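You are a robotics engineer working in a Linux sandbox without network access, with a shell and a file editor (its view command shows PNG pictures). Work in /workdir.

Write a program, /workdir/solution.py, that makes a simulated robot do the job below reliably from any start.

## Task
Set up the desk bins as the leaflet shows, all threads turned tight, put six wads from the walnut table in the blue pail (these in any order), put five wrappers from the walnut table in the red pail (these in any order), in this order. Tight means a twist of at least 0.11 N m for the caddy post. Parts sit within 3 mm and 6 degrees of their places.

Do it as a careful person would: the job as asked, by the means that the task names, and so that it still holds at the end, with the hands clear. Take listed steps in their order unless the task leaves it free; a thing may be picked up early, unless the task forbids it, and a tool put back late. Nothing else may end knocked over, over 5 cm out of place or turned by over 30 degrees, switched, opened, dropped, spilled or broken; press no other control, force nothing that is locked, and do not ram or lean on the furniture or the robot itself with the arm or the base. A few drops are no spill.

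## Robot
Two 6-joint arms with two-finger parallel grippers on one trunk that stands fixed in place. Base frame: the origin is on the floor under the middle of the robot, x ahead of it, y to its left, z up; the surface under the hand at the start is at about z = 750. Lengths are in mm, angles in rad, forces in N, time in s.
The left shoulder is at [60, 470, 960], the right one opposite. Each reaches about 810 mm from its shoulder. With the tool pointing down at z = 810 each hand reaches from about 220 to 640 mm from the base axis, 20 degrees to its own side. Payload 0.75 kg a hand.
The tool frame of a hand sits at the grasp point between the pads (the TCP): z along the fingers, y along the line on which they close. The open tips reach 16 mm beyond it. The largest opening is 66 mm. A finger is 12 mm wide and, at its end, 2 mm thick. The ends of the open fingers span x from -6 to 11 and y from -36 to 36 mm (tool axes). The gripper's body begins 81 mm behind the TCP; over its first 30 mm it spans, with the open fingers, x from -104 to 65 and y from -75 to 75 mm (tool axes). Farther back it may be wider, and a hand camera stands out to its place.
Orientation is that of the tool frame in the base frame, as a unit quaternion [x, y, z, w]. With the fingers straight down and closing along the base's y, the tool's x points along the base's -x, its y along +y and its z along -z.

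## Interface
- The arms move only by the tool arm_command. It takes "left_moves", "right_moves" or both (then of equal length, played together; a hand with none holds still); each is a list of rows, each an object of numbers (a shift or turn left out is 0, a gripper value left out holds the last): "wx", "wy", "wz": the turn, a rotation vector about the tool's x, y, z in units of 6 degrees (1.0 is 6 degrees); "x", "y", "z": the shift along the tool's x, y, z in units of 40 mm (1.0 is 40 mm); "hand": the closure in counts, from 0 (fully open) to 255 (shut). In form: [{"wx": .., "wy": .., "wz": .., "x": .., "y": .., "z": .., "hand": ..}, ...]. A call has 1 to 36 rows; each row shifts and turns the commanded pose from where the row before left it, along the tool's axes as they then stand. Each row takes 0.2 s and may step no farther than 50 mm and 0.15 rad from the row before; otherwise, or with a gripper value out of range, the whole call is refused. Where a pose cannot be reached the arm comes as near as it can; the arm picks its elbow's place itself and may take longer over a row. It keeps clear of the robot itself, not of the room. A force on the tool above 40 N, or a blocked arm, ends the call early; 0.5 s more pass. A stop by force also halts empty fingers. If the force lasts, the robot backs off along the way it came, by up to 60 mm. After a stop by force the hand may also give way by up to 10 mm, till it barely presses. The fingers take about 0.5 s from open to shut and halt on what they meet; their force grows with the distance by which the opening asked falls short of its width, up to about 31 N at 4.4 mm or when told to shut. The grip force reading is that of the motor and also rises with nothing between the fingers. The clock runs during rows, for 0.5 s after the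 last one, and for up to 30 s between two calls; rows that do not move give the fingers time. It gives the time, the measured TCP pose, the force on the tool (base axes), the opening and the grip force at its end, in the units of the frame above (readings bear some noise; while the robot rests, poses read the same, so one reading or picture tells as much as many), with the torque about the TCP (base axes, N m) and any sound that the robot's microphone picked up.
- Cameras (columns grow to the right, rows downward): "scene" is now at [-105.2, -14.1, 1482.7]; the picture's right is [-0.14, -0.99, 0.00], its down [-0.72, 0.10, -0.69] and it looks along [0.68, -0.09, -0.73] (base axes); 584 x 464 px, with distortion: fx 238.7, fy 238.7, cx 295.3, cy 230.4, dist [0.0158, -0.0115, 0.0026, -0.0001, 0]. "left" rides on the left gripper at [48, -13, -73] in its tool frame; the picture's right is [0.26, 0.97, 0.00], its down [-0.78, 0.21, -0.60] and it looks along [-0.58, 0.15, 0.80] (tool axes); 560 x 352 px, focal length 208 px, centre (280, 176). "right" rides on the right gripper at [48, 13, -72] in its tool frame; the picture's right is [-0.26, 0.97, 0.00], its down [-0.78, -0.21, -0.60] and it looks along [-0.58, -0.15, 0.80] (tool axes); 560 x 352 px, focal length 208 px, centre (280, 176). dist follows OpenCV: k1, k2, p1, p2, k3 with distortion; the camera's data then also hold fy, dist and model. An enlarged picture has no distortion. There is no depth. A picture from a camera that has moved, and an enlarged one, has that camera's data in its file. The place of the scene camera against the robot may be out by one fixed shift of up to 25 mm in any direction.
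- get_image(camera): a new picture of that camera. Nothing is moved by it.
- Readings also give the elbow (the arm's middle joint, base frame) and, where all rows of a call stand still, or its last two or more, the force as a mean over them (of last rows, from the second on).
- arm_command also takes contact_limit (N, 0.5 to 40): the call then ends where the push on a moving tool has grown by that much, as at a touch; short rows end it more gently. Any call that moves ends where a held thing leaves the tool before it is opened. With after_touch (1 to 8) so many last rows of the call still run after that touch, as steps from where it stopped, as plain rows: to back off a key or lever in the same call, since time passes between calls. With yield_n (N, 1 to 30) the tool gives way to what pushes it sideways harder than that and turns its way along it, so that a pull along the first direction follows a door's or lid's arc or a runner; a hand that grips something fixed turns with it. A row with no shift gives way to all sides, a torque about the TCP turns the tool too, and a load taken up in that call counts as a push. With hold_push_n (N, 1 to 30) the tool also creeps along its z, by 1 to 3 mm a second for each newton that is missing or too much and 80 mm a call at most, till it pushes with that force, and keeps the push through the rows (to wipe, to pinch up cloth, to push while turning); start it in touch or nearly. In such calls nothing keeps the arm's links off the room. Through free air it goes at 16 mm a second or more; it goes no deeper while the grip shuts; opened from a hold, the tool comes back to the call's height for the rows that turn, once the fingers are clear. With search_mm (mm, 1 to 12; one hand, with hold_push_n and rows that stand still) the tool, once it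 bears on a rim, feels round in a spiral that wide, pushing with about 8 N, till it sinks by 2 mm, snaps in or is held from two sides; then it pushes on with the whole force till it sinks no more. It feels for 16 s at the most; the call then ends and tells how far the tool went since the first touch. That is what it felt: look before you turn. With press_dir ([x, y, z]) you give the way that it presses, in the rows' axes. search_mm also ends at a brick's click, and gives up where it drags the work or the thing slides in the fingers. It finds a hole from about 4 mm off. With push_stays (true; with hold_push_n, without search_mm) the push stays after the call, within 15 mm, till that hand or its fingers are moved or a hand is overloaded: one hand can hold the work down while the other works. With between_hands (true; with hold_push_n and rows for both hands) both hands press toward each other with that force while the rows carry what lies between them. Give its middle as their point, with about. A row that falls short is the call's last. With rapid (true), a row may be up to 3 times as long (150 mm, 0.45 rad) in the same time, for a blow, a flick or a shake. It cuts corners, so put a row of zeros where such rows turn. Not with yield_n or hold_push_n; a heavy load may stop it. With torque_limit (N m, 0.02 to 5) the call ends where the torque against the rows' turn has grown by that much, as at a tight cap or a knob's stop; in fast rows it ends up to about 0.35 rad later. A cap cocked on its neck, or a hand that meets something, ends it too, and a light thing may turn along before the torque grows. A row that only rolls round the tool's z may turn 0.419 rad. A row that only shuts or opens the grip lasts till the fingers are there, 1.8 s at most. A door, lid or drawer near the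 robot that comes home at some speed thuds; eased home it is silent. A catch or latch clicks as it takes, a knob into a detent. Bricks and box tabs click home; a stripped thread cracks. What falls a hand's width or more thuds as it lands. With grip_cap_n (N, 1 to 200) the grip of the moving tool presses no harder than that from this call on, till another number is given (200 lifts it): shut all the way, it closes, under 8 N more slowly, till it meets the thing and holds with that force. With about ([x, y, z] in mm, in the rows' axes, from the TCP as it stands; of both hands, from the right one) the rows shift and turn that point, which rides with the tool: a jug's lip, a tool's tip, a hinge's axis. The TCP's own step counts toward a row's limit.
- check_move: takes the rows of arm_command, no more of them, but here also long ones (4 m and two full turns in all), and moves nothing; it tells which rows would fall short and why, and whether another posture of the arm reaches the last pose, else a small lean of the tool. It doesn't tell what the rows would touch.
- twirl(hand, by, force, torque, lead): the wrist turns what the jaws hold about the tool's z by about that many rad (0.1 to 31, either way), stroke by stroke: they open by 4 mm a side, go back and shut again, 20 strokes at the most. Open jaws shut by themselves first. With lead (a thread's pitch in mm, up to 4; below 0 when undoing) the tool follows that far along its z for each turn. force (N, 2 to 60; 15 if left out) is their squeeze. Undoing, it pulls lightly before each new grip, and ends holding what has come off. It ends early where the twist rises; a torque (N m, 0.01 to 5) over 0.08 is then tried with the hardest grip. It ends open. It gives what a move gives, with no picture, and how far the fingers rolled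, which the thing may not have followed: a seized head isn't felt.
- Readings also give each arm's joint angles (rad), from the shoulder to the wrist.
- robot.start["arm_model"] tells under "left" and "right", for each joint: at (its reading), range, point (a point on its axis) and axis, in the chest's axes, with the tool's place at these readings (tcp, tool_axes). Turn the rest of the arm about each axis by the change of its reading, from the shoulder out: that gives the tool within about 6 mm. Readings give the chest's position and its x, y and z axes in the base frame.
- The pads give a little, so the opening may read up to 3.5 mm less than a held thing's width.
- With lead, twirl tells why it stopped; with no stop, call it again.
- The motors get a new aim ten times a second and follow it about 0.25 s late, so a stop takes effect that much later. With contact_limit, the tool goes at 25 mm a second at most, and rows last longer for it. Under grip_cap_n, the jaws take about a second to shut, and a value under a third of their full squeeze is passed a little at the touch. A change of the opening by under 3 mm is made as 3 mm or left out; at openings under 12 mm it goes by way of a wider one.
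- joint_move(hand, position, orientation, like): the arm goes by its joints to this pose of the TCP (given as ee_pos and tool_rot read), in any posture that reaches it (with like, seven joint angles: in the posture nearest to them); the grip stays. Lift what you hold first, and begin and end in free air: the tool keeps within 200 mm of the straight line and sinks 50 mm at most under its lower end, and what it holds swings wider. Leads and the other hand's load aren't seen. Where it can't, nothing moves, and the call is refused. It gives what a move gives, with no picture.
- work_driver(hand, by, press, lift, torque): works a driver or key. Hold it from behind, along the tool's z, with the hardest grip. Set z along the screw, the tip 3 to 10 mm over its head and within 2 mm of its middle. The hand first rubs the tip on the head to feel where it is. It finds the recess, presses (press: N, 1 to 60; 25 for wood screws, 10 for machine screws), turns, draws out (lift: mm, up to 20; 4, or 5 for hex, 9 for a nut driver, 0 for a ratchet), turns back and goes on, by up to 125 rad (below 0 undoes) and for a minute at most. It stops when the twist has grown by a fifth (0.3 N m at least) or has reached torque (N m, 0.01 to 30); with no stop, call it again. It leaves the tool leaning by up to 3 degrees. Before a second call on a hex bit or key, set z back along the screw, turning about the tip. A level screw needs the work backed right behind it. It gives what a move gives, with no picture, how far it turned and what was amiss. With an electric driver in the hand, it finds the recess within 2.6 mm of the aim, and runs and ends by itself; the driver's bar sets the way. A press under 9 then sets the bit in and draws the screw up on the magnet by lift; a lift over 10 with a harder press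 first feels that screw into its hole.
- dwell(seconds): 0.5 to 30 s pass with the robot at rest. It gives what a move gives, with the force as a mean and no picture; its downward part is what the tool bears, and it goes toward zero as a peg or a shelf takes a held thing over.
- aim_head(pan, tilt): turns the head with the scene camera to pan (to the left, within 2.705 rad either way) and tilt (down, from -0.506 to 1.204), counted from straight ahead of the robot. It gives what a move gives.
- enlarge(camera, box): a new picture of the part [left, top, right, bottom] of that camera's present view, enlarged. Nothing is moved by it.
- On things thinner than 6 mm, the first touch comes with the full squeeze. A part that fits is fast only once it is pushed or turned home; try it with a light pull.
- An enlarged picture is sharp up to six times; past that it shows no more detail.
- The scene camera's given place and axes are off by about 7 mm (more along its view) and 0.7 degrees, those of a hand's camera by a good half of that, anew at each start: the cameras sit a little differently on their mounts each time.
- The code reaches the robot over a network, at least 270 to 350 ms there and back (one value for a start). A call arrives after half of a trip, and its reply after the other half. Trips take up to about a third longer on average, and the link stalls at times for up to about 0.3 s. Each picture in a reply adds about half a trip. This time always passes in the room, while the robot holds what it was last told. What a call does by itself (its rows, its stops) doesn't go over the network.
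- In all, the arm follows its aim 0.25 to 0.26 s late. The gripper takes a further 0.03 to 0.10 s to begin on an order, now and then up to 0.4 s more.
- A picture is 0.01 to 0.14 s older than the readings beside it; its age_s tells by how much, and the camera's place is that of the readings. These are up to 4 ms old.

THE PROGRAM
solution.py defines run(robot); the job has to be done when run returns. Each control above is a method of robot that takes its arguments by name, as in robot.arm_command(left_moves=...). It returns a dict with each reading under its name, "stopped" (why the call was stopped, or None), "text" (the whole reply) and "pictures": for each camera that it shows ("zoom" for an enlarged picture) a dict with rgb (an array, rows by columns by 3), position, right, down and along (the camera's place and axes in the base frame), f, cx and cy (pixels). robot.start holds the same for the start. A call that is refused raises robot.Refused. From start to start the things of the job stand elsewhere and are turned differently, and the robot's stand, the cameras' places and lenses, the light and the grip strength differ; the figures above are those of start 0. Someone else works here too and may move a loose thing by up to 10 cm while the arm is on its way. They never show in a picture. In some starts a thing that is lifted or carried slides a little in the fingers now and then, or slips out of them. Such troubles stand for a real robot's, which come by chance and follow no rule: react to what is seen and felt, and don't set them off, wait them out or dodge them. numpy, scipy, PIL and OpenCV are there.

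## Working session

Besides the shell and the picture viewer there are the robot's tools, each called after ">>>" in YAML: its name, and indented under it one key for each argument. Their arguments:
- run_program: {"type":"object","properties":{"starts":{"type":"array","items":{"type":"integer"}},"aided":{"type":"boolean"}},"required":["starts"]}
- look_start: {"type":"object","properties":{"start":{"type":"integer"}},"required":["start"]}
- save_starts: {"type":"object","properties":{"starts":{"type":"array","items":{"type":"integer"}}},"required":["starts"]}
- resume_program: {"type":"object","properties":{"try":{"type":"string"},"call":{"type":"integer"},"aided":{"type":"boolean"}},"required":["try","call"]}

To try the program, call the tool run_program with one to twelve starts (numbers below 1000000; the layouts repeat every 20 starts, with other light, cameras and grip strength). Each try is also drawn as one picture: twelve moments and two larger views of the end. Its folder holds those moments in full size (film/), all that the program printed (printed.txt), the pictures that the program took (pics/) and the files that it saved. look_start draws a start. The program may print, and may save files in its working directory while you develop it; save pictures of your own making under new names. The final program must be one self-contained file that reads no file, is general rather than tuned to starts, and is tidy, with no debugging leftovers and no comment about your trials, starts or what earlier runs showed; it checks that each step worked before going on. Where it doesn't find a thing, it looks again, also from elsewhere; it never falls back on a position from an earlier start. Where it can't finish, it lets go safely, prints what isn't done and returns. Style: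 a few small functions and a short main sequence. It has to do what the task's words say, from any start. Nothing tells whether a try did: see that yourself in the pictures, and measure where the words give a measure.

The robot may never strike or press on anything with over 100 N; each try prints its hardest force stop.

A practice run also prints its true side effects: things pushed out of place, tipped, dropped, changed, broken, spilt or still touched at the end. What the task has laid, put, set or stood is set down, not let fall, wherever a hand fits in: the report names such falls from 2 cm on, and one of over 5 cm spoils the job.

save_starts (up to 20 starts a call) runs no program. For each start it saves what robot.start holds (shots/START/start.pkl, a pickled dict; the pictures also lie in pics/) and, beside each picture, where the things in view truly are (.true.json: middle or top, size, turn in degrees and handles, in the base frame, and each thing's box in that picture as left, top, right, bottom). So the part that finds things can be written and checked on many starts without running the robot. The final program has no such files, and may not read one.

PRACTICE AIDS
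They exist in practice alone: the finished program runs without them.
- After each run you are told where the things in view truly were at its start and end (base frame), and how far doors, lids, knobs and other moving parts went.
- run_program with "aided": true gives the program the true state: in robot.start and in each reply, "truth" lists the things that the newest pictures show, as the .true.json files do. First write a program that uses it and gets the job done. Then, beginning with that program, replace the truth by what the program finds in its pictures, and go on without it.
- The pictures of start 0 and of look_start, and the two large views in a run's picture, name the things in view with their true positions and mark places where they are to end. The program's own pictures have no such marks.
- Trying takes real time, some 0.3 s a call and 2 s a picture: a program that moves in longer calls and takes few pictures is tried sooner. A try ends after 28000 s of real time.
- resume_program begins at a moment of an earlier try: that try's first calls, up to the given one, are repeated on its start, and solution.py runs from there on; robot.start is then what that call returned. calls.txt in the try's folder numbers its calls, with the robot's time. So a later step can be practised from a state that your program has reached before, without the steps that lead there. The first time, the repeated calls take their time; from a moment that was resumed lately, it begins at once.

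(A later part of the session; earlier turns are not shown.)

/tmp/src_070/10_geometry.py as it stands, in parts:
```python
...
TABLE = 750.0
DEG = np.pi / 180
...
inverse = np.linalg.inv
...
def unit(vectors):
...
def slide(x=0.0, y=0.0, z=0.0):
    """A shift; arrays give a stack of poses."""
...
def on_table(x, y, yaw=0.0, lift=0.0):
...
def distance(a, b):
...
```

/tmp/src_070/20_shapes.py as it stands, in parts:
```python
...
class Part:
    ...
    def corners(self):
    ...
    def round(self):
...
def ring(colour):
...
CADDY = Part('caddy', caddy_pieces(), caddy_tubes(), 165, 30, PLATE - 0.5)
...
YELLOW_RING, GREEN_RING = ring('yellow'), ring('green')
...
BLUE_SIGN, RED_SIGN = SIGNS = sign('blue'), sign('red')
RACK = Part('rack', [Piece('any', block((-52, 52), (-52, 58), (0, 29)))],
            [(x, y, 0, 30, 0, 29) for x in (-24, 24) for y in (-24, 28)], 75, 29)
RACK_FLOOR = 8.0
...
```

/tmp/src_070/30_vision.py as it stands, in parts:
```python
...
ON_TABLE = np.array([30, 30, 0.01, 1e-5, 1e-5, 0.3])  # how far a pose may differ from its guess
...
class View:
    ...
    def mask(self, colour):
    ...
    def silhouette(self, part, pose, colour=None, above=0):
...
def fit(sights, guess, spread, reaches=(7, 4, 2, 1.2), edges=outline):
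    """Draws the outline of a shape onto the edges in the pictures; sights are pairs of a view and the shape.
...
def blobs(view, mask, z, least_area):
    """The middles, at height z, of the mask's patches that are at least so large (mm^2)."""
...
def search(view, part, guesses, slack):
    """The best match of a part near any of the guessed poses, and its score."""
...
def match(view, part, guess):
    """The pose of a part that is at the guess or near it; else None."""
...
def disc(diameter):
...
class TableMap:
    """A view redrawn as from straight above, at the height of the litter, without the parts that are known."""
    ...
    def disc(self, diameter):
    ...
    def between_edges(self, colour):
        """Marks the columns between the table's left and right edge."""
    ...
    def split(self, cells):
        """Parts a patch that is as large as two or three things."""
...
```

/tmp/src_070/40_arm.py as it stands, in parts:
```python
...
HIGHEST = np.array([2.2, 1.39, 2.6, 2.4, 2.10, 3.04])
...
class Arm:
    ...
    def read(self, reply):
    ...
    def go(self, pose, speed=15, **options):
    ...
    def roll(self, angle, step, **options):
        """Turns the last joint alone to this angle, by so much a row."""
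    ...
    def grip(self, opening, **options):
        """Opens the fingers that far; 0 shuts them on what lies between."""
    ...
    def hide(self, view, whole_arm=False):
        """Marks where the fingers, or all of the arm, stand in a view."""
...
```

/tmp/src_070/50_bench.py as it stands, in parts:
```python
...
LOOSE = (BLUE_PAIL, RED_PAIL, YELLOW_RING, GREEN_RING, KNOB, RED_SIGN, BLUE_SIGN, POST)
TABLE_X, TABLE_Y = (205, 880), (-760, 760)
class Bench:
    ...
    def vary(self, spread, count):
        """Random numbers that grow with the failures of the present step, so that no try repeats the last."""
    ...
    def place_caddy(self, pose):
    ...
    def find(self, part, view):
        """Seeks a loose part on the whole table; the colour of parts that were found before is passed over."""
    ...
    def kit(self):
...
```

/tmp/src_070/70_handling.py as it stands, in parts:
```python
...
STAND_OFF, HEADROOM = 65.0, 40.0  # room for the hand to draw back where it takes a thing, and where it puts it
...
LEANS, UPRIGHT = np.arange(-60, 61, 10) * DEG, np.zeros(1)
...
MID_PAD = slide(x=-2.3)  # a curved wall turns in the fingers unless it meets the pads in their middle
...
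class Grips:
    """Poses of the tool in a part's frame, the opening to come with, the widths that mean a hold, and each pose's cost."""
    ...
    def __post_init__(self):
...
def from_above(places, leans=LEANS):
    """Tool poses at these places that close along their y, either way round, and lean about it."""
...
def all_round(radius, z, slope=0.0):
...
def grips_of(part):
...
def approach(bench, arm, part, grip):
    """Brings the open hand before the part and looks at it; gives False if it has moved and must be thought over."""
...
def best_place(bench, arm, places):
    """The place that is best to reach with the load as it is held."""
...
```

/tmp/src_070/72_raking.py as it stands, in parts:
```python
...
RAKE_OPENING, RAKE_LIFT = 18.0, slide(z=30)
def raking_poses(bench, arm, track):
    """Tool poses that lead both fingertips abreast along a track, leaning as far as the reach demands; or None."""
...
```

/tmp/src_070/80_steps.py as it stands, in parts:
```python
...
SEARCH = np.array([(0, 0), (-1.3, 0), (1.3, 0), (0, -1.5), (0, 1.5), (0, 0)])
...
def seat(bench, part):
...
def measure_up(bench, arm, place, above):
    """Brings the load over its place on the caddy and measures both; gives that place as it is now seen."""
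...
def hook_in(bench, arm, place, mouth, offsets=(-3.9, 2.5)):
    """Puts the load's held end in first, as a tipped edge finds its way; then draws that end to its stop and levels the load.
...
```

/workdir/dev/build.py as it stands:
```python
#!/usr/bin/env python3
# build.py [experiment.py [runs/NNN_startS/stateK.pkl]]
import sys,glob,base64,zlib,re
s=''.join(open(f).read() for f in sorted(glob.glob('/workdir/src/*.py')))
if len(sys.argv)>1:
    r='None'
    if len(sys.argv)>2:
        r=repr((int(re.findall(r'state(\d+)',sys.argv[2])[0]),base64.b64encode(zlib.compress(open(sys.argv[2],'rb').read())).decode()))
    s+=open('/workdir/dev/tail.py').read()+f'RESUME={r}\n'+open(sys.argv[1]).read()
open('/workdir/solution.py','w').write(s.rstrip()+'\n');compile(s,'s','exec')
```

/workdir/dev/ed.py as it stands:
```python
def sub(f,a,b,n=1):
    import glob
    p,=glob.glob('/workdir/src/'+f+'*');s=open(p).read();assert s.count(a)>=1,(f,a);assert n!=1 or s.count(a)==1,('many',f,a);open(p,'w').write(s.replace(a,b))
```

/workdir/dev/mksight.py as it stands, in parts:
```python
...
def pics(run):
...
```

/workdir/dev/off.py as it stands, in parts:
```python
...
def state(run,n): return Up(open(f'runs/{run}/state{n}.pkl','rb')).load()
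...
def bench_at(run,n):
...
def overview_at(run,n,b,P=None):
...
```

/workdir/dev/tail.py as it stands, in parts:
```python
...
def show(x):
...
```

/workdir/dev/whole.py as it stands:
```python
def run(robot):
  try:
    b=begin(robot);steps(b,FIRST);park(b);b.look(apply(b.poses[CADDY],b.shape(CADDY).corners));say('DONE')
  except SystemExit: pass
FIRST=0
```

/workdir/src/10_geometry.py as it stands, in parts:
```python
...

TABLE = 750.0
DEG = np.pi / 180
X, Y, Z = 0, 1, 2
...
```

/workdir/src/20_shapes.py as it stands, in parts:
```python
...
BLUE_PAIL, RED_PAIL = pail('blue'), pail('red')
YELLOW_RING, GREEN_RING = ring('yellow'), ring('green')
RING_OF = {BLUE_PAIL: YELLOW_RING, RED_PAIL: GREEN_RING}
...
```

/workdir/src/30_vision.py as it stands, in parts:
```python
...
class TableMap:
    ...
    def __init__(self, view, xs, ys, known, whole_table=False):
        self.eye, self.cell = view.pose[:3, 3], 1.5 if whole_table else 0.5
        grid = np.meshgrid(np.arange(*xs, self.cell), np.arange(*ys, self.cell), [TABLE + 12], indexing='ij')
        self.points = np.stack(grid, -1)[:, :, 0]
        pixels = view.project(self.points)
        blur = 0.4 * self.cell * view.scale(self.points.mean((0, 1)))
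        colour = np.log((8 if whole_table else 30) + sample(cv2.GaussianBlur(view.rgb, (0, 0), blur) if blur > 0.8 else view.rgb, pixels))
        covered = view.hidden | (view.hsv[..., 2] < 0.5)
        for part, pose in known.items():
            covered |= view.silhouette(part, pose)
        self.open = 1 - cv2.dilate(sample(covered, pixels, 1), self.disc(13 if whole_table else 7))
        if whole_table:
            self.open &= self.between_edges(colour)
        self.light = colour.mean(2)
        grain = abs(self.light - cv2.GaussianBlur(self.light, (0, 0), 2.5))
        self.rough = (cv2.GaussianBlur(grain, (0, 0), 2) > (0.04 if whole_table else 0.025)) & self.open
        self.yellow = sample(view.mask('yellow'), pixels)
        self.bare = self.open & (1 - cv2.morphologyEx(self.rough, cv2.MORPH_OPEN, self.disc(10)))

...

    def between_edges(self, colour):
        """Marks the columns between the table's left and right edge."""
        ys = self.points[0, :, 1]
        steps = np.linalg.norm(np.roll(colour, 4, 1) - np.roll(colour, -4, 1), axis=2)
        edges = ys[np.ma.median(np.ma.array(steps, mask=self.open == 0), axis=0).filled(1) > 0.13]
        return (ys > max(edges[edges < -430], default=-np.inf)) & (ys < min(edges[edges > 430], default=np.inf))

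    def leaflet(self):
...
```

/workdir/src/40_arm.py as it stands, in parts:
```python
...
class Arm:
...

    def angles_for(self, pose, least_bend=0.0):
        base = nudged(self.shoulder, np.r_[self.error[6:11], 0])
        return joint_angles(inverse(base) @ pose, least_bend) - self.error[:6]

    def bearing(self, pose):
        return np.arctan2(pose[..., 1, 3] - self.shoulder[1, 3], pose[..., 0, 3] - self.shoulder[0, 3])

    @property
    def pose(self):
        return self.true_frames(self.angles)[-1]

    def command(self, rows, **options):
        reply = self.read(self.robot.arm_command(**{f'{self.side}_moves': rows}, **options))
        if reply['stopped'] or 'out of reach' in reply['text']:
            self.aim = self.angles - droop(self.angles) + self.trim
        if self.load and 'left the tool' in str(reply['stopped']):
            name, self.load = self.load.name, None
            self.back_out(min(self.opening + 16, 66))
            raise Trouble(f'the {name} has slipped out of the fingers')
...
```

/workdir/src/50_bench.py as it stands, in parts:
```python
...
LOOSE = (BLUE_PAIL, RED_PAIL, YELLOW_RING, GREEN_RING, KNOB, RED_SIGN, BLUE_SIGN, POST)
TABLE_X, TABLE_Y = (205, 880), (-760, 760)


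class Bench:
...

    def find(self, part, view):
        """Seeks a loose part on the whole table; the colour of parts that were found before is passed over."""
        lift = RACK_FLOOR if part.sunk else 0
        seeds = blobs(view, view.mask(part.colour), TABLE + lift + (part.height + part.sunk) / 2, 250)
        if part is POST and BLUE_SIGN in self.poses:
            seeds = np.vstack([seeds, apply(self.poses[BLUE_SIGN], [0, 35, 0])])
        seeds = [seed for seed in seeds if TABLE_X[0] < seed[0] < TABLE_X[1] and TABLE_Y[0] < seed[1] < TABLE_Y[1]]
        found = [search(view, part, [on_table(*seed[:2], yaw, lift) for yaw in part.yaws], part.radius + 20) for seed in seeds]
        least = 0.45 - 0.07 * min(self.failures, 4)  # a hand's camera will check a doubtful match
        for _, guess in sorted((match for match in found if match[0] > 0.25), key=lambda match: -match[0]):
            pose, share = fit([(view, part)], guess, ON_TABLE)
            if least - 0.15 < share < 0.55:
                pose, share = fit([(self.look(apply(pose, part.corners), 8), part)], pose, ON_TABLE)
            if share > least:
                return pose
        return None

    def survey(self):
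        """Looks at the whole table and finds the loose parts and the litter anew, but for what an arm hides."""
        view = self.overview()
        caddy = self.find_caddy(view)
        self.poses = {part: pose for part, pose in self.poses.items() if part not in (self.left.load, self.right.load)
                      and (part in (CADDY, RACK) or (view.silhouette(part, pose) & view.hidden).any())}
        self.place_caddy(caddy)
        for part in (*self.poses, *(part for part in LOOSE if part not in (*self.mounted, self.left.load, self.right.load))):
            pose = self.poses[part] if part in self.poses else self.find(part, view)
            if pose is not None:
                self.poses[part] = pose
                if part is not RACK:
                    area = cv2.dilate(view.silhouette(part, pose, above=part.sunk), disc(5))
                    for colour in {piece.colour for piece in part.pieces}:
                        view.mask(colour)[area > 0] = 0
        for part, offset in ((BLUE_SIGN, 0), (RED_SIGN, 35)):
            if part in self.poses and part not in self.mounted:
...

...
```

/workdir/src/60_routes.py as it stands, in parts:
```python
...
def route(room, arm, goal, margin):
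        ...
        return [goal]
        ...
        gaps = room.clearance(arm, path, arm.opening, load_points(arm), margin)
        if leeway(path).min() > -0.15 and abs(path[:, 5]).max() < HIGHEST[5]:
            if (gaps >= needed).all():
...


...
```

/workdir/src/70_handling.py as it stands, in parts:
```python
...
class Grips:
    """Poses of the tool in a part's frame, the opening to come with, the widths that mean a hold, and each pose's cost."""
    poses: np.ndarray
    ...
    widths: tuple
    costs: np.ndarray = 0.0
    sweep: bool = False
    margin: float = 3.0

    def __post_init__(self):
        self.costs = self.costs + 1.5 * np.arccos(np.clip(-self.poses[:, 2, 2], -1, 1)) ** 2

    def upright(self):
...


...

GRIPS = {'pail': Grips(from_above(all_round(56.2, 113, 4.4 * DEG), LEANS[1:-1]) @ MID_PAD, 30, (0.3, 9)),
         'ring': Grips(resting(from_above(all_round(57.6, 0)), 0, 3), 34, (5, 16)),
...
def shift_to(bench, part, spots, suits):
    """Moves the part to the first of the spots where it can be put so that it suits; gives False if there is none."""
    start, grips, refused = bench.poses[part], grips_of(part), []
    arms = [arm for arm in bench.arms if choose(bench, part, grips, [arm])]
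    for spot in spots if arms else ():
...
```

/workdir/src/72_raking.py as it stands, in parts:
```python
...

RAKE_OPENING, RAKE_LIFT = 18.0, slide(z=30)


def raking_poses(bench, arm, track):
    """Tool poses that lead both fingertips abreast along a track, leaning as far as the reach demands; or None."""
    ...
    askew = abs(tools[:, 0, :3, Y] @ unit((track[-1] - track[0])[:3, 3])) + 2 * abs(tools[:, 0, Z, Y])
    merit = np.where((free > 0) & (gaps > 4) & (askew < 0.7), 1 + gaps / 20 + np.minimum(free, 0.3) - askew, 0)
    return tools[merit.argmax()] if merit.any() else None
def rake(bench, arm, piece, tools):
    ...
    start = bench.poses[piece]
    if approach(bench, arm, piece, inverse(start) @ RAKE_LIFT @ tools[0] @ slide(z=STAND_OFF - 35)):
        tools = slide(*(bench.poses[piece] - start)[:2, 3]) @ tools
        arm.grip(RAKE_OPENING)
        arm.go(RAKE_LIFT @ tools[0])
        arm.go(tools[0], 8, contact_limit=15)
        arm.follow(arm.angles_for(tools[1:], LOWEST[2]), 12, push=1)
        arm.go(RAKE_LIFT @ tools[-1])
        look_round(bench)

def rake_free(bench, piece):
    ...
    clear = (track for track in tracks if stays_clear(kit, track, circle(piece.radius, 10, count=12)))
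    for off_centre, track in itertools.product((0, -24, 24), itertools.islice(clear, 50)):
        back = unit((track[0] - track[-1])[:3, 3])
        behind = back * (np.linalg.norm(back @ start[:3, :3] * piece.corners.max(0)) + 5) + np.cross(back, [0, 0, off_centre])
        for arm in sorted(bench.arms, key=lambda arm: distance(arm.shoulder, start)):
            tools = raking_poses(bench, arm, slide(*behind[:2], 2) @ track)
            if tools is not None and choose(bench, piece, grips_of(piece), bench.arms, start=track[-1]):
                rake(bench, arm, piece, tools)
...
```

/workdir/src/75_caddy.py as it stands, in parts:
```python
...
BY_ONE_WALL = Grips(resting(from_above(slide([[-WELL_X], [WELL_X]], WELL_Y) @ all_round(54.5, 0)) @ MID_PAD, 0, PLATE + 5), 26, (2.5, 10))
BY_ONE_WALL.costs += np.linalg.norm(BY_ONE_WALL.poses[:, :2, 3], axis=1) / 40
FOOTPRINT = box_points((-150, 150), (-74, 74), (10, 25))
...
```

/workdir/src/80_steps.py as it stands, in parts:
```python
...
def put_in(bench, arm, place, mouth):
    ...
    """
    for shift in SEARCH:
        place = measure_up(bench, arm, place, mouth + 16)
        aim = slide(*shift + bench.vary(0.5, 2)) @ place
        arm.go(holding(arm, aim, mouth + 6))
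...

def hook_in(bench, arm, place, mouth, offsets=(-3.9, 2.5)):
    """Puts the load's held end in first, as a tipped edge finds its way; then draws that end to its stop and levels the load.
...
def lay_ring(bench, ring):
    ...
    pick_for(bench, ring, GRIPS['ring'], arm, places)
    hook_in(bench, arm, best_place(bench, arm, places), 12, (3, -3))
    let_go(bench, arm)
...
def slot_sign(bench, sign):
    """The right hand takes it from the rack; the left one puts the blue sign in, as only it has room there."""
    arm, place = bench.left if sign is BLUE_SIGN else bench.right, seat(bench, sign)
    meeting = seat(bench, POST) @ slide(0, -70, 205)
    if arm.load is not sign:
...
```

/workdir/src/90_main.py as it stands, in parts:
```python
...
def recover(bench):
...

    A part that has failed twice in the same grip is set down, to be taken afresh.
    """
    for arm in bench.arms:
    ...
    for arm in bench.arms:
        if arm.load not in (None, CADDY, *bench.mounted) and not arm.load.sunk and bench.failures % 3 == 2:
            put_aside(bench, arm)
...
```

```bash
cd /workdir && cat dev/tail.py dev/off.py dev/tr.sh dev/pic.py
```

```text
# ================================================================ development hooks
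import pickle, base64, zlib, time, traceback, functools
np.set_printoptions(suppress=True, linewidth=200, precision=1)
NAMES={'bin caddy':CADDY,'blue pail':BLUE_PAIL,'red pail':RED_PAIL,'caddy post':POST,'carrying knob':KNOB,'yellow pail ring':YELLOW_RING,'green pail ring':GREEN_RING,'blue sign':BLUE_SIGN,'red sign':RED_SIGN,'rack':RACK}
LOGF=open('trace.txt','w')
class Spy:
    def __init__(s,robot,n=0): s.r=robot;s.start=robot.start;s.Refused=robot.Refused;s.n=n;s.last=robot.start;s.truth=None
    def __getattr__(s,name):
        f=getattr(s.r,name)
        def call(**k):
            s.n+=1
            r=f(**k);s.last=r
            if r.get('truth') and r.get('pictures'): s.truth=r['truth']
            if name not in('enlarge','get_image','check_move'):
                side=k.get('hand') or ('left' if 'left_moves' in k else 'right');rows=k.get(side+'_moves',[])
                o={a:b for a,b in k.items() if a not in('left_moves','right_moves','hand','position','orientation')}
                extra=[l for l in r['text'].split('\n') if not l.startswith(('stops so far','left joints','right joints','left_','right_','time_s','chest','head','truth'))]
                log(f"   {name[:5]} {side[0]} n={len(rows)} {o or ''} p={np.array(r[side+'_ee_pos'])} F={np.array(r[side+'_contact_force'])} w={r[side+'_grip_width']} T={r[side+'_wrist_torque'][2]} t={r['time_s']}",*[e[:260] for e in extra])
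            return r
        return call
SPY=None
def log(*a): print(f'[{SPY.n}]',*a,file=LOGF,flush=True)
def say(*a): log('##',*a);print(f'[{SPY.n}]',*a)
def show(x):
    if isinstance(x,Part): return x.name
    if isinstance(x,Arm): return x.side
    if isinstance(x,np.ndarray) and x.shape==(4,4): return f"<{x[:3,3]} y{yaw_of(x)/DEG:.1f} t{min(tilt_of(x),np.pi-tilt_of(x))/DEG:.1f}>"
    if isinstance(x,np.ndarray): return str(x) if x.size<8 else f'a{x.shape}'
    if isinstance(x,(tuple,list)): return '('+','.join(show(y) for y in x[:4])+')'
    if isinstance(x,(float,np.floating)): return f'{x:.2f}'
    if isinstance(x,(int,str,bool,np.bool_)) or x is None: return str(x)
    return '.'
def traced(f,enter=False):
    @functools.wraps(f)
    def g(*a,**k):
        if enter: log('>',f.__name__,*[show(x) for x in a if not isinstance(x,Bench)])
        t=time.process_time()
        try: r=f(*a,**k)
        except Trouble as e:
            log('!',f.__name__,e);raise
        if not enter or r is not None: log('=',f.__name__,*[show(x) for x in a if not isinstance(x,Bench)],'->',show(r),f'{time.process_time()-t:.1f}s')
        return r
    return g
_fit=fit
DUMP=[p.name for p in (*LOOSE,CADDY)]
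def fit(sights,guess,*a,**k):
    pose,share=_fit(sights,guess,*a,**k)
    if isinstance(sights[0][1],Part):
        if sights[0][0].rgb.shape[1]<900:
            log('  fit',sights[0][1].name,show(pose),'d',change_between(guess,pose)/[1,1,1,DEG,DEG,DEG],f'share {share:.2f}',*[f"TRUE {t['centre']} y{t.get('yaw')} t{t.get('tilt')}".replace('.0','') for t in SPY.truth or () if 'centre' in t and getattr(NAMES.get(t['name']),'name',0)==sights[0][1].name])
            if DUMP and sights[0][1].name in DUMP: pickle.dump(([(v.pose,v.f,v.centre,cv2.imencode('.png',v.hidden)[1]) for v,_ in sights],guess,a,k),open(f'fit{SPY.n:04d}.pkl','wb'))
            for j,(v,part) in enumerate(sights):
                im=(255*(np.clip(v.rgb[:,:,::-1],0,255)/255.)**.7).astype(np.uint8);im[v.hidden>0]//=2
                for c,P,n in outline(v,part,pose):
                    for u in v.project(apply(pose,P)):
                        if np.all(abs(u)<3000): cv2.circle(im,tuple(int(round(q*16)) for q in u),9,(255,255,255),-1,cv2.LINE_AA,4)
                cv2.imwrite(f'fit{SPY.n:04d}_{j}.jpg',im)
    return pose,share
_settle=Arm.settle
def settle(self,pose,*a,**k):
    n=SPY.n;d0=change_between(pose,self.pose)/[1,1,1,DEG,DEG,DEG];r=_settle(self,pose,*a,**k)
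    log('  settle',d0,'->',change_between(pose,self.pose)/[1,1,1,DEG,DEG,DEG],SPY.n-n);t=self.trim.copy();_weigh(self);log('  trim',np.round(t[1:3]/DEG,2).tolist(),'obs',np.round(self.trim[1:3]/DEG,2).tolist());self.trim=t;return r
Arm.settle=settle
_weigh=Arm.weigh
def weigh(self):
    t=self.trim.copy();_weigh(self);log('  weigh',np.round(t[1:3]/DEG,2).tolist(),'->',np.round(self.trim[1:3]/DEG,2).tolist())
Arm.weigh=weigh
_isdown=is_down
def is_down(b,arm,place,h):
    r=_isdown(b,arm,place,h);log('  is_down',arm.load.name,r,f'{height_above(arm,place):.1f}<{h:.1f}',change_between(place,arm.pose@arm.load_pose)/[1,1,1,DEG,DEG,DEG],'w',arm.opening);return r
class Pk(pickle.Pickler):
    def persistent_id(s,o):
        if isinstance(o,Part): return next((('n',k) for k,v in NAMES.items() if v is o),('s',o.name,id(o)))
        if isinstance(o,Spy): return ('r',)
class Up(pickle.Unpickler):
    made={}
    def persistent_load(s,i):
        return NAMES[i[1]] if i[0]=='n' else SPY if i[0]=='r' else s.made.setdefault(i,scrap(i[1]))
def checkpoint(b,tag):
    v=lambda w:dict(f=w.f,cx=w.centre[0]+.5,cy=w.centre[1]+.5,shape=w.rgb.shape,pose=w.pose)
    d={k:x for k,x in vars(b).items() if k not in('left','right','arms','wide','map')}
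    d['wide']=v(b.wide);d['arms']=[dict(vars(a),wide=v(a.wide)) for a in b.arms]
    with open(f'state{SPY.n}.pkl','wb') as f: Pk(f).dump(d)
    log('checkpoint',tag,SPY.n)
def restore(blob):
    import io
    d=Up(io.BytesIO(zlib.decompress(base64.b64decode(blob)))).load()
    v=lambda w:View(dict(w,rgb=np.zeros(w['shape'],np.uint8)),w['pose'])
    b=Bench.__new__(Bench);arms=[]
    for x in d.pop('arms'):
        a=Arm.__new__(Arm);a.snapped=False;vars(a).update(x);a.wide=v(a.wide);a.read(SPY.start);arms.append(a)
    vars(b).update(d);b.wide=v(b.wide);b.left,b.right=b.arms=tuple(arms);b.map=None
    if not any(a.load for a in arms): look_round(b)
    return b
def begin(robot):
    global SPY
    SPY=Spy(robot,RESUME[0] if RESUME else 0)
    for n in TRACE:
        if n in globals(): globals()[n]=traced(globals()[n],True)
    return restore(RESUME[1]) if RESUME else Bench(SPY)
TRACE='hook_in lead_to sight_owl put_in screw_tight tighten put_aside calibrate close_in set_down release shift_to pick_for fetch_caddy clear_lane drag_once hand_over examine snap_home put_in_pail way_into rake seek recover look_down_on'.split()

def steps(b,first,last=99):
    for name,f,*a in STEPS[first:last]:
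        log('STEP',name);guarded(b,attempt,f,*a);checkpoint(b,name)
_attempt=attempt
def attempt(b,f,*a):
    @functools.wraps(f)
    def g(b,*a):
        try: return f(b,*a)
        except (Trouble,SPY.Refused) as e:
            say('trouble',f.__name__,*map(show,a),':',e);checkpoint(b,'trouble');raise
    return _attempt(b,g,*a)
_recover=recover
def recover(b):
    try: return _recover(b)
    except Trouble as e:
        say('trouble in recover:',e);raise
def guarded(b,f,*a):
    try: return f(b,*a)
    except Exception as e:
        say('FAILED',f.__name__,repr(e) if isinstance(e,Trouble) else traceback.format_exc()[-900:]);checkpoint(b,'failed');raise SystemExit
exec(open('/workdir/dev/mksight.py').read().split("if __name__")[0])
np.set_printoptions(precision=2)
def state(run,n): return Up(open(f'runs/{run}/state{n}.pkl','rb')).load()
def refit_inputs(run,n,P=None):
    V,guess,a,k=pickle.load(open(f'runs/{run}/fit{n:04d}.pkl','rb'));P=P or pics(run);views=[]
    for pose,f,c,h in V:
        j=max((q for q in P if q<=n and abs(P[q]['f']-f)<1e-6 and abs(P[q]['cx']-.5-c[0])<1e-6));v=View(P[j],pose);v.hidden=cv2.imdecode(h,0);views.append(v)
    return views,guess,a,k
def bench_at(run,n):
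    d=state(run,n);b=Bench.__new__(Bench);arms=[]
    for x in d.pop('arms'):
        a=Arm.__new__(Arm);vars(a).update(x);arms.append(a)
    vars(b).update(d);b.left,b.right=b.arms=tuple(arms);return b
def hand_view(arm,pic,opening=66):
    arm.opening=opening;arm.angles=joint_angles(inverse(arm.shoulder)@camera_pose(pic)@inverse(arm.given_mount))
    return arm.hide(View(pic,arm.pose@nudged(arm.mount,arm.error[11:])))
def overview_at(run,n,b,P=None):
    P=P or pics(run);return View(stitch([P[n],P[n+1],P[n+2]]),b.wide['pose'])
#!/bin/bash
# tr.sh RUN FROM TO [brief]
awk -F'[][]' -v a=$2 -v b=$3 '$2>=a && $2<=b' /workdir/runs/$1/trace.txt | grep -v "> examine\|= close_in\|= shift_to\|> release\|\]    joint" | if [ -n "$4" ]; then grep -v "settle" | awk '!/arm_c/ || /stopped|out of|sound|click/'; else cat; fi | sed 's/ \+/ /g; s/; the commanded pose.*//' | cut -c1-${W:-210}
#!/usr/bin/env python3
# pic.py RUN:CALL ... [cols]  -> /tmp/m.png of the enlarged pictures (or fit overlays with f prefix) of these calls
import sys,glob,cv2,numpy as np,os
ims=[];cols=3;W=int(os.environ.get('W',480))
for a in sys.argv[1:]:
    if ':' not in a: cols=int(a);continue
    run,cs=a.split(':')
    for c in cs.split(','):
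        if c[0]=='f':
            L=[cv2.imread(f) for f in sorted(glob.glob(f'/workdir/runs/{run}/fit{int(c[1:]):04d}_*.jpg'))]
        else:
            calls=[int(l.split()[0]) for l in open(f'/workdir/runs/{run}/calls.txt') if 'enlarge' in l]
            P=sorted(glob.glob(f'/workdir/runs/{run}/pics/*_zoom.png'),key=lambda f:int(os.path.basename(f).split('_')[0]))
            calls=calls[len(calls)-len(P):]
            L=[(255*(cv2.imread(P[calls.index(int(c))])/255.)**.75).astype(np.uint8)]
        for im in L:
            im=cv2.resize(im,(W,int(W*im.shape[0]/im.shape[1])),interpolation=cv2.INTER_AREA);cv2.putText(im,c,(4,16),0,.55,(0,255,0),2);ims.append(im)
h=max(i.shape[0] for i in ims);cols=min(cols,len(ims));M=np.zeros((-(-len(ims)//cols)*h,cols*W,3),np.uint8)
for k,i in enumerate(ims): M[k//cols*h:k//cols*h+i.shape[0],k%cols*W:k%cols*W+W]=i
if os.path.exists('/tmp/m.png'): os.remove('/tmp/m.png')
cv2.imwrite('/tmp/m.png',M)
```

```bash
cd /workdir && cat > /tmp/e.py <<'EOF'
exec(open('dev/ed.py').read())
# signs
sub('80',"def hook_in(bench, arm, place, mouth, offsets=(-3.9, 2.5)):","def hook_in(bench, arm, place, mouth, offsets=(-3.3, 2.5)):")
sub('80',"""    arm, place = bench.left if sign is BLUE_SIGN else bench.right, seat(bench, sign)
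""","""    arm, place = bench.left if sign is BLUE_SIGN else bench.right, seat(bench, sign) @ slide(y=-1.3)
""")
# route
sub('60',"abs(path[:, 5]).max() < HIGHEST[5]:","abs(path[:, 5]).max() < HIGHEST[5] + 0.08:")
# table sides
sub('30',"""            self.open &= self.between_edges(colour)
""","""            self.sides = self.find_sides(colour)
            self.open &= (self.points[..., 1] > self.sides[0]) & (self.points[..., 1] < self.sides[1])
""")
sub('30','''    def between_edges(self, colour):
        """Marks the columns between the table's left and right edge."""
        ys = self.points[0, :, 1]
        steps = np.linalg.norm(np.roll(colour, 4, 1) - np.roll(colour, -4, 1), axis=2)
        edges = ys[np.ma.median(np.ma.array(steps, mask=self.open == 0), axis=0).filled(1) > 0.13]
        return (ys > max(edges[edges < -430], default=-np.inf)) & (ys < min(edges[edges > 430], default=np.inf))
''','''    def find_sides(self, colour):
        """The y of the table's right and left edge."""
        steps = np.linalg.norm(np.roll(colour, 4, 1) - np.roll(colour, -4, 1), axis=2)
        edges = self.points[0, np.ma.median(np.ma.array(steps, mask=self.open == 0), axis=0).filled(1) > 0.13, 1]
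        return max(edges[edges < -430], default=TABLE_Y[0]), min(edges[edges > 430], default=TABLE_Y[1])
''')
sub('50',"""TABLE_X, TABLE_Y = (205, 880), (-760, 760)
""","")
sub('10',"""TABLE = 750.0
""","""TABLE, TABLE_X, TABLE_Y = 750.0, (205, 880), (-760, 760)
""")
sub('50',"    def find(self, part, view):","    def find(self, part, view, sides):")
sub('50',"TABLE_X[0] < seed[0] < TABLE_X[1] and TABLE_Y[0] < seed[1] < TABLE_Y[1]]","TABLE_X[0] < seed[0] < TABLE_X[1] and sides[0] < seed[1] < sides[1]]")
sub('50',"""        self.place_caddy(caddy)
        for part in (*self.poses""","""        self.place_caddy(caddy)
        sides = TableMap(view, TABLE_X, TABLE_Y, self.poses, whole_table=True).sides
        for part in (*self.poses""")
sub('50',"else self.find(part, view)","else self.find(part, view, sides)")
# grips
sub('70','''    """Poses of the tool in a part's frame, the opening to come with, the widths that mean a hold, and each pose's cost."""''','''    """Poses of the tool in a part's frame, the opening to come with, the widths that mean a hold, and each pose's drawback."""''')
sub('70',"""    costs: np.ndarray = 0.0
""","""    drawbacks: np.ndarray = 0.0
""")
sub('70',"""    def __post_init__(self):
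        self.costs = self.costs + 1.5 * np.arccos(np.clip(-self.poses[:, 2, 2], -1, 1)) ** 2
""","""    @property
    def costs(self):
        return self.drawbacks + 1.5 * np.arccos(np.clip(-self.poses[:, 2, 2], -1, 1)) ** 2
""")
sub('75',"BY_ONE_WALL.costs += np","BY_ONE_WALL.drawbacks = np")
sub('70',"Grips(from_above(all_round(56.2, 113, 4.4 * DEG), LEANS[1:-1]) @ MID_PAD, 30, (0.3, 9))","Grips(from_above(all_round(56.2, 113, 4.4 * DEG)) @ MID_PAD, 30, (0.3, 10))")
sub('70',"""    start, grips, refused = bench.poses[part], grips_of(part), []
""","""    start, grips, refused = bench.poses[part], replace(grips_of(part), opening=max(grips_of(part).opening, 44)), []
""")
# rake
sub('72','''def raking_poses(bench, arm, track):''','''def raking_poses(bench, arm, track, margin):''')
sub('72',"(gaps > 4)","(gaps > margin)")
sub('72',"""RAKE_OPENING, RAKE_LIFT = 18.0, slide(z=30)
""","""RAKE_OPENING, RAKE_LIFT = 18.0, slide(z=30)
TOUCHDOWNS = ((0, 5), (0, -1), (-20, 0), (20, 0))  # how far beside a piece's middle and behind its end the fingertips come down
""")
sub('72','''    if approach(bench, arm, piece, inverse(start) @ RAKE_LIFT @ tools[0] @ slide(z=STAND_OFF - 35)):
        tools = slide(*(bench.poses[piece] - start)[:2, 3]) @ tools
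        arm.grip(RAKE_OPENING)
        arm.go(RAKE_LIFT @ tools[0])
        arm.go(tools[0], 8, contact_limit=15)
''','''    approach(bench, arm, piece, inverse(start) @ RAKE_LIFT @ tools[0] @ slide(z=STAND_OFF - 35))
    if distance(bench.poses[piece], start) < 5:
        tools = slide(*(bench.poses[piece] - start)[:2, 3]) @ tools
        arm.grip(RAKE_OPENING)
        arm.go(RAKE_LIFT @ tools[0])
        arm.go(tools[0], 8, contact_limit=22)
        tools = slide(z=max((arm.pose - tools[0])[2, 3] - 5, 0)) @ tools
''')
sub('72','''    for off_centre, track in itertools.product((0, -24, 24), itertools.islice(clear, 50)):
        back = unit((track[0] - track[-1])[:3, 3])
        behind = back * (np.linalg.norm(back @ start[:3, :3] * piece.corners.max(0)) + 5) + np.cross(back, [0, 0, off_centre])
        for arm in sorted(bench.arms, key=lambda arm: distance(arm.shoulder, start)):
            tools = raking_poses(bench, arm, slide(*behind[:2], 2) @ track)
''','''    for (beside, gap), track in itertools.product(TOUCHDOWNS + bench.vary(1.5, 2), itertools.islice(clear, 50)):
        back = unit((track[0] - track[-1])[:3, 3])
        behind = back * (np.linalg.norm(back @ start[:3, :3] * piece.corners.max(0)) + gap) + np.cross(back, [0, 0, beside])
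        for arm in sorted(bench.arms, key=lambda arm: distance(arm.shoulder, start)):
            tools = raking_poses(bench, arm, slide(*behind[:2], 2) @ track, np.clip(gap, 0, 4))
''')
# rings
sub('80',"hook_in(bench, arm, best_place(bench, arm, places), 12, (3, -3))","hook_in(bench, arm, best_place(bench, arm, places), 12, (0, -6))")
sub('80','''    for shift in SEARCH:
        place = measure_up(bench, arm, place, mouth + 16)
''','''    for shift in SEARCH[:3] if arm.load in RINGS else SEARCH:
        place = measure_up(bench, arm, place, mouth + 16)
''')
sub('20',"YELLOW_RING, GREEN_RING = ring('yellow'), ring('green')","YELLOW_RING, GREEN_RING = RINGS = ring('yellow'), ring('green')")
sub('90','''    A part that has failed twice in the same grip is set down, to be taken afresh.
''','''    A part that has failed twice in the same grip is set down, to be taken afresh; so is a ring at once, as it tips in the fingers.
''')
sub('90',"and not arm.load.sunk and bench.failures % 3 == 2:","and not arm.load.sunk and (bench.failures % 3 == 2 or arm.load in RINGS):")
EOF
python3 /tmp/e.py && python3 dev/build.py dev/whole.py && cat dev/mksight.py | head -40
```

```text
exec(open('/workdir/dev/lib.py').read())
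import json,os
exec(open('/workdir/dev/tail.py').read().replace("open('trace.txt','w')","open('/dev/null','w')"));fit=_fit
def pics(run):
    calls=[int(l.split()[0]) for l in open(f'runs/{run}/calls.txt') if 'enlarge' in l]
    P=sorted(glob.glob(f'runs/{run}/pics/*_zoom.png'),key=lambda f:int(os.path.basename(f).split('_')[0]))
    out={}
    for c,f in zip(calls[len(calls)-len(P):],P):
        j=json.load(open(f[:-4]+'.json'));j['rgb']=cv2.imread(f)[:,:,::-1].copy();out[c]=j
    return out
if __name__=='__main__':
  D=[]
  for run,st in (('023_start0',198),('023_start4',322),('023_start2',50),('015_start0',49),('013_start4',None),('012_start7',None)):
    fs=glob.glob(f'runs/{run}/state*.pkl')
    if not fs: continue
    d=Up(open(f'runs/{run}/state{st}.pkl' if st else fs[0],'rb')).load();P=pics(run)
    for x in d['arms']:
        x.pop('wide');x.pop('robot');L=[]
        for ang,seen,true in x['sightings']:
            cam=x['shoulder']@joint_frames(ang)[-1]@x['given_mount']
            c=min(P,key=lambda c:np.linalg.norm(np.array(P[c]['position'])-cam[:3,3]));L.append((c,P[c]))
        D.append((run,x,L))
  pickle.dump(D,open('dev/sight023.pkl','wb'));print([(r,x['side'],len(L)) for r,x,L in D])
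```

```bash
cd /workdir && cat > /tmp/s.py <<'EOF'
exec(open('/workdir/dev/off.py').read())
import re
def pics_first(run,n):
    calls=[int(l.split()[0]) for l in open(f'runs/{run}/calls.txt') if 'enlarge' in l]
    P=sorted(glob.glob(f'runs/{run}/pics/*_zoom.png'),key=lambda f:int(os.path.basename(f).split('_')[0]))
    if len(P)!=len(calls): return None
    out={}
    for c,f in list(zip(calls,P))[:n]:
        j=json.load(open(f[:-4]+'.json'));j['rgb']=cv2.imread(f)[:,:,::-1].copy();out[c]=j
    return out
for d in sorted(glob.glob('runs/06[4-9]_*')+glob.glob('runs/070_*')):
    run=os.path.basename(d)
    st=sorted(int(re.findall(r'state(\d+)',f)[0]) for f in glob.glob(d+'/state*.pkl'))
    if not st or st[0]>60: continue
    try: b=bench_at(run,st[0])
    except Exception as e: print(run,e);continue
    P=pics_first(run,3)
    if not P: continue
    v=overview_at(run,min(P),b,P)
    for a in b.arms: a.hide(v,whole_arm=True)
    t=time.time()
    s=TableMap(v,TABLE_X,TABLE_Y,{CADDY:b.poses[CADDY]},whole_table=True).sides
    ys=[p[1,3] for k,p in b.poses.items() if k in LOOSE]
    print(run,np.round(s),round(min(ys)),round(max(ys)),len(ys),f'{time.time()-t:.2f}')
EOF
python3 /tmp/s.py
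```

```text
064_start54 [-590.  676.] -392 578 8 0.09
064_start56 [-644.  440.] -483 436 8 0.07
064_start57 [-486.  528.] -308 663 8 0.06
064_start58 [-686.  576.] -488 459 8 0.06
064_start59 [-508.  480.] -595 297 8 0.07
064_start60 [-718.  545.] -529 322 8 0.07
064_start61 [-614.  515.] -583 319 8 0.07
064_start63 [-542.  720.] -330 572 8 0.06
066_start54 [-589.  676.] -391 577 8 0.06
066_start56 [-644.  440.] -483 436 8 0.06
066_start58 [-686.  576.] -488 458 8 0.06
066_start60 [-718.  545.] -529 322 8 0.07
066_start61 [-614.  515.] -583 319 8 0.07
066_start64 [-698.  564.] -522 450 8 0.06
066_start65 [-508.  755.] -371 619 8 0.07
066_start66 [-678.  586.] -538 464 8 0.06
070_start67 [-744.  522.] -545 294 8 0.06
070_start68 [-534.  730.] -357 585 8 0.07
070_start69 [-680.  582.] -489 400 8 0.06
070_start70 [-646.  618.] -470 733 8 0.07
070_start71 [-746.  516.] -561 302 8 0.07
070_start72 [-494.  755.] -309 588 8 0.07
070_start73 [-691.  574.] -525 402 8 0.07
070_start75 [-488.  755.] -309 623 8 0.07
070_start77 [-496.  755.] -318 653 8 0.06
070_start79 [-504.  480.] -597 296 8 0.06
070_start82 [-518.  466.] -601 360 8 0.07
070_start83 [-538.  728.] -326 577 8 0.07
```

```bash
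cd /workdir && W=200 dev/tr.sh 070_start70 765 790 b | head -30; cat > /tmp/s2.py <<'EOF'
exec(open('/workdir/dev/off.py').read())
run='070_start70';P=pics(run)
b=bench_at(run,771)
ks=[k for k in P if 755<k<790];print(ks)
EOF
python3 /tmp/s2.py
```

```text
[769] fit caddy <[355.7 -5.4 750. ] y-90.4 t0.0> d [ 0.3 0.2 0. 0. -0. 0.2] share 0.69 TRUE [352, -5, 765] y-90 t0
[770] fit blue sign <[407. 707.3 758. ] y-90.0 t0.0> d [ 0.4 2.2 0. 0. 0. -0.5] share 0.68 TRUE [348, -391, 779] y-75 t0
[771] fit red sign <[295.1 -84.3 758. ] y-90.6 t0.0> d [ 0.5 0.6 0. -0. 0. -0.1] share 1.00 TRUE [290, -84, 779] y-91 t0
[771] checkpoint put the red sign in 771
[771] STEP put the blue sign in
[771] > pick_for blue sign . right a(1, 4, 4)
[771] ! pick_for there is no way to take the blue sign
[771] ## trouble mount blue sign . : there is no way to take the blue sign
[771] checkpoint trouble 771
[771] > recover
[775] fit caddy <[355.8 -5.3 750. ] y-90.4 t0.0> d [ 0.1 0. 0. 0. -0. 0. ] share 0.64 TRUE [352, -5, 765] y-90 t0
[776] fit blue sign <[407. 704.5 758. ] y-90.0 t0.0> d [ 0.4 1.4 0. 0. -0. -1. ] share 0.66 TRUE [348, -391, 779] y-75 t0
[776] > pick_for blue sign . right a(1, 4, 4)
[776] ! pick_for there is no way to take the blue sign
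[776] ## trouble mount blue sign . : there is no way to take the blue sign
[776] checkpoint trouble 776
[776] > recover
[780] fit caddy <[355.8 -5.3 750. ] y-90.5 t0.0> d [-0.1 -0. 0. 0. -0. -0. ] share 0.68 TRUE [352, -5, 765] y-90 t0
[781] fit blue sign <[407. 770.8 758. ] y-90.2 t0.0> d [ 0.9 3.6 0. -0. -0. -1. ] share 0.57 TRUE [348, -391, 779] y-75 t0
[781] > pick_for blue sign . right a(1, 4, 4)
[781] ! pick_for there is no way to take the blue sign
[781] ## trouble mount blue sign . : there is no way to take the blue sign
[781] checkpoint trouble 781
[781] > recover
[785] fit caddy <[355.9 -5.3 750. ] y-90.4 t0.0> d [ 0.1 0. 0. 0. -0. 0. ] share 0.63 TRUE [352, -5, 765] y-90 t0
[786] fit blue sign <[407. 765. 758.] y-90.3 t0.0> d [ 0.8 -0.5 -0. -0. 0. -0.9] share 0.62 TRUE [348, -391, 779] y-75 t0
[786] > pick_for blue sign . right a(1, 4, 4)
[786] ! pick_for there is no way to take the blue sign
[786] ## trouble mount blue sign . : there is no way to take the blue sign
[786] checkpoint trouble 786
[759, 760, 766, 767, 768, 769, 770, 771, 772, 773, 774, 775, 776, 777, 778, 779, 780, 781, 782, 783, 784, 785, 786, 787, 788, 789]
```

```bash
cd /workdir && cat > /tmp/s2.py <<'EOF'
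exec(open('/workdir/dev/off.py').read())
run='070_start70';P=pics(run)
b=bench_at(run,771)
for n in (766,772,777):
    v=overview_at(run,n,b,P)
    for a in b.arms: a.hide(v,whole_arm=True)
    known={k:p for k,p in b.poses.items() if k is not BLUE_SIGN}
    for part,pose in b.kit().items():
        if part not in(BLUE_SIGN,RACK):
            area = cv2.dilate(v.silhouette(part, pose, above=part.sunk), disc(5))
            for colour in {piece.colour for piece in part.pieces}: v.mask(colour)[area > 0] = 0
    part=BLUE_SIGN;lift=RACK_FLOOR
    seeds = blobs(v, v.mask(part.colour), TABLE + lift + (part.height + part.sunk) / 2, 250)
    for seed in seeds:
        s,g=search(v, part, [on_table(*seed[:2], yaw, lift) for yaw in part.yaws], part.radius + 20)
        p,sh=fit([(v,part)],g,ON_TABLE)
        print(n,seed[:2].round(),round(s,2),show(p),round(sh,2))
    print(TableMap(v,TABLE_X,TABLE_Y,known,whole_table=True).sides)
cv2.imwrite('/tmp/m.png',cv2.resize((255*(v.rgb[:,:,::-1]/255)**.7).astype(np.uint8),None,fx=.6,fy=.6,interpolation=cv2.INTER_AREA))
EOF
python3 /tmp/s2.py
```

```text
766 [871. -47.] 0.47 <[863.57 -52.16 758.  ] y-169.8 t0.0> 0.1
766 [ 829. -144.] 0.47 <[ 854.39 -147.13  758.  ] y-29.8 t0.0> 0.13
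766 [822. -46.] 0.44 <[811.19 -37.6  758.  ] y-39.0 t0.0> 0.17
766 [407. 740.] 0.57 <[406.6  705.04 758.  ] y-89.5 t0.0> 0.5
766 [ 354. -391.] 0.38 <[ 352.66 -391.83  758.  ] y-74.8 t0.0> 0.53
(np.float64(-641.5), np.float64(623.0))
772 [871. -47.] 0.48 <[863.59 -52.14 758.  ] y-169.8 t0.0> 0.1
772 [ 829. -144.] 0.48 <[ 856.4  -148.39  758.  ] y-29.7 t0.0> 0.13
772 [822. -46.] 0.46 <[866.96 -57.06 758.  ] y-177.2 t0.0> 0.13
772 [407. 743.] 0.58 <[406.62 703.1  758.  ] y-89.0 t0.0> 0.53
772 [ 354. -391.] 0.38 <[ 352.64 -391.77  758.  ] y-74.8 t0.0> 0.53
(np.float64(-641.5), np.float64(623.0))
777 [871. -47.] 0.48 <[863.74 -52.14 758.  ] y-169.8 t0.0> 0.1
777 [ 829. -144.] 0.47 <[ 856.36 -148.82  758.  ] y-30.6 t0.0> 0.17
777 [822. -46.] 0.46 <[863.86 -58.14 758.  ] y-179.4 t0.0> 0.17
777 [407. 745.] 0.52 <[406.11 767.2  758.  ] y-89.3 t0.0> 0.43
777 [ 354. -391.] 0.38 <[ 352.67 -391.84  758.  ] y-74.7 t0.0> 0.53
(np.float64(-641.5), np.float64(623.0))
```

View /tmp/m.png

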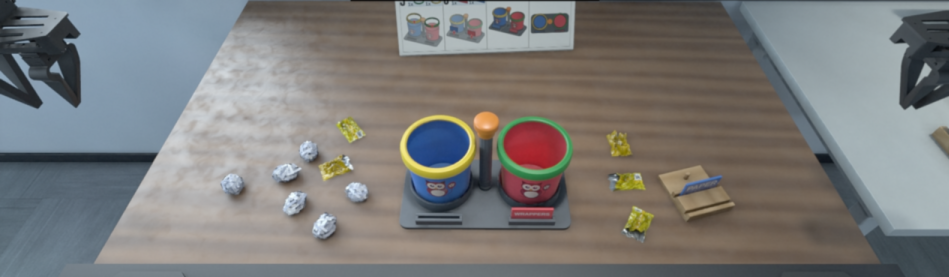

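```bash
cd /workdir && cat > /tmp/e.py <<'EOF'
exec(open('dev/ed.py').read())
sub('50',"    def find(self, part, view, sides):","    def find(self, part, view):")
sub('50',"TABLE_X[0] < seed[0] < TABLE_X[1] and sides[0] < seed[1] < sides[1]]","TABLE_X[0] < seed[0] < TABLE_X[1] and TABLE_Y[0] < seed[1] < TABLE_Y[1]]")
sub('50',"""        sides = TableMap(view, TABLE_X, TABLE_Y, self.poses, whole_table=True).sides
""","")
sub('50',"else self.find(part, view, sides)","else self.find(part, view)")
sub('50',"""        for _, guess in sorted((match for match in found if match[0] > 0.25), key=lambda match: -match[0]):
""","""        right, left = self.map.sides if self.map else TABLE_Y
        for _, guess in sorted((hit for hit in found if hit[0] > 0.25), key=lambda hit: (not right < hit[1][1, 3] < left, -hit[0])):
""")
EOF
python3 /tmp/e.py && python3 dev/build.py dev/whole.py
```

```text
(no output)
```

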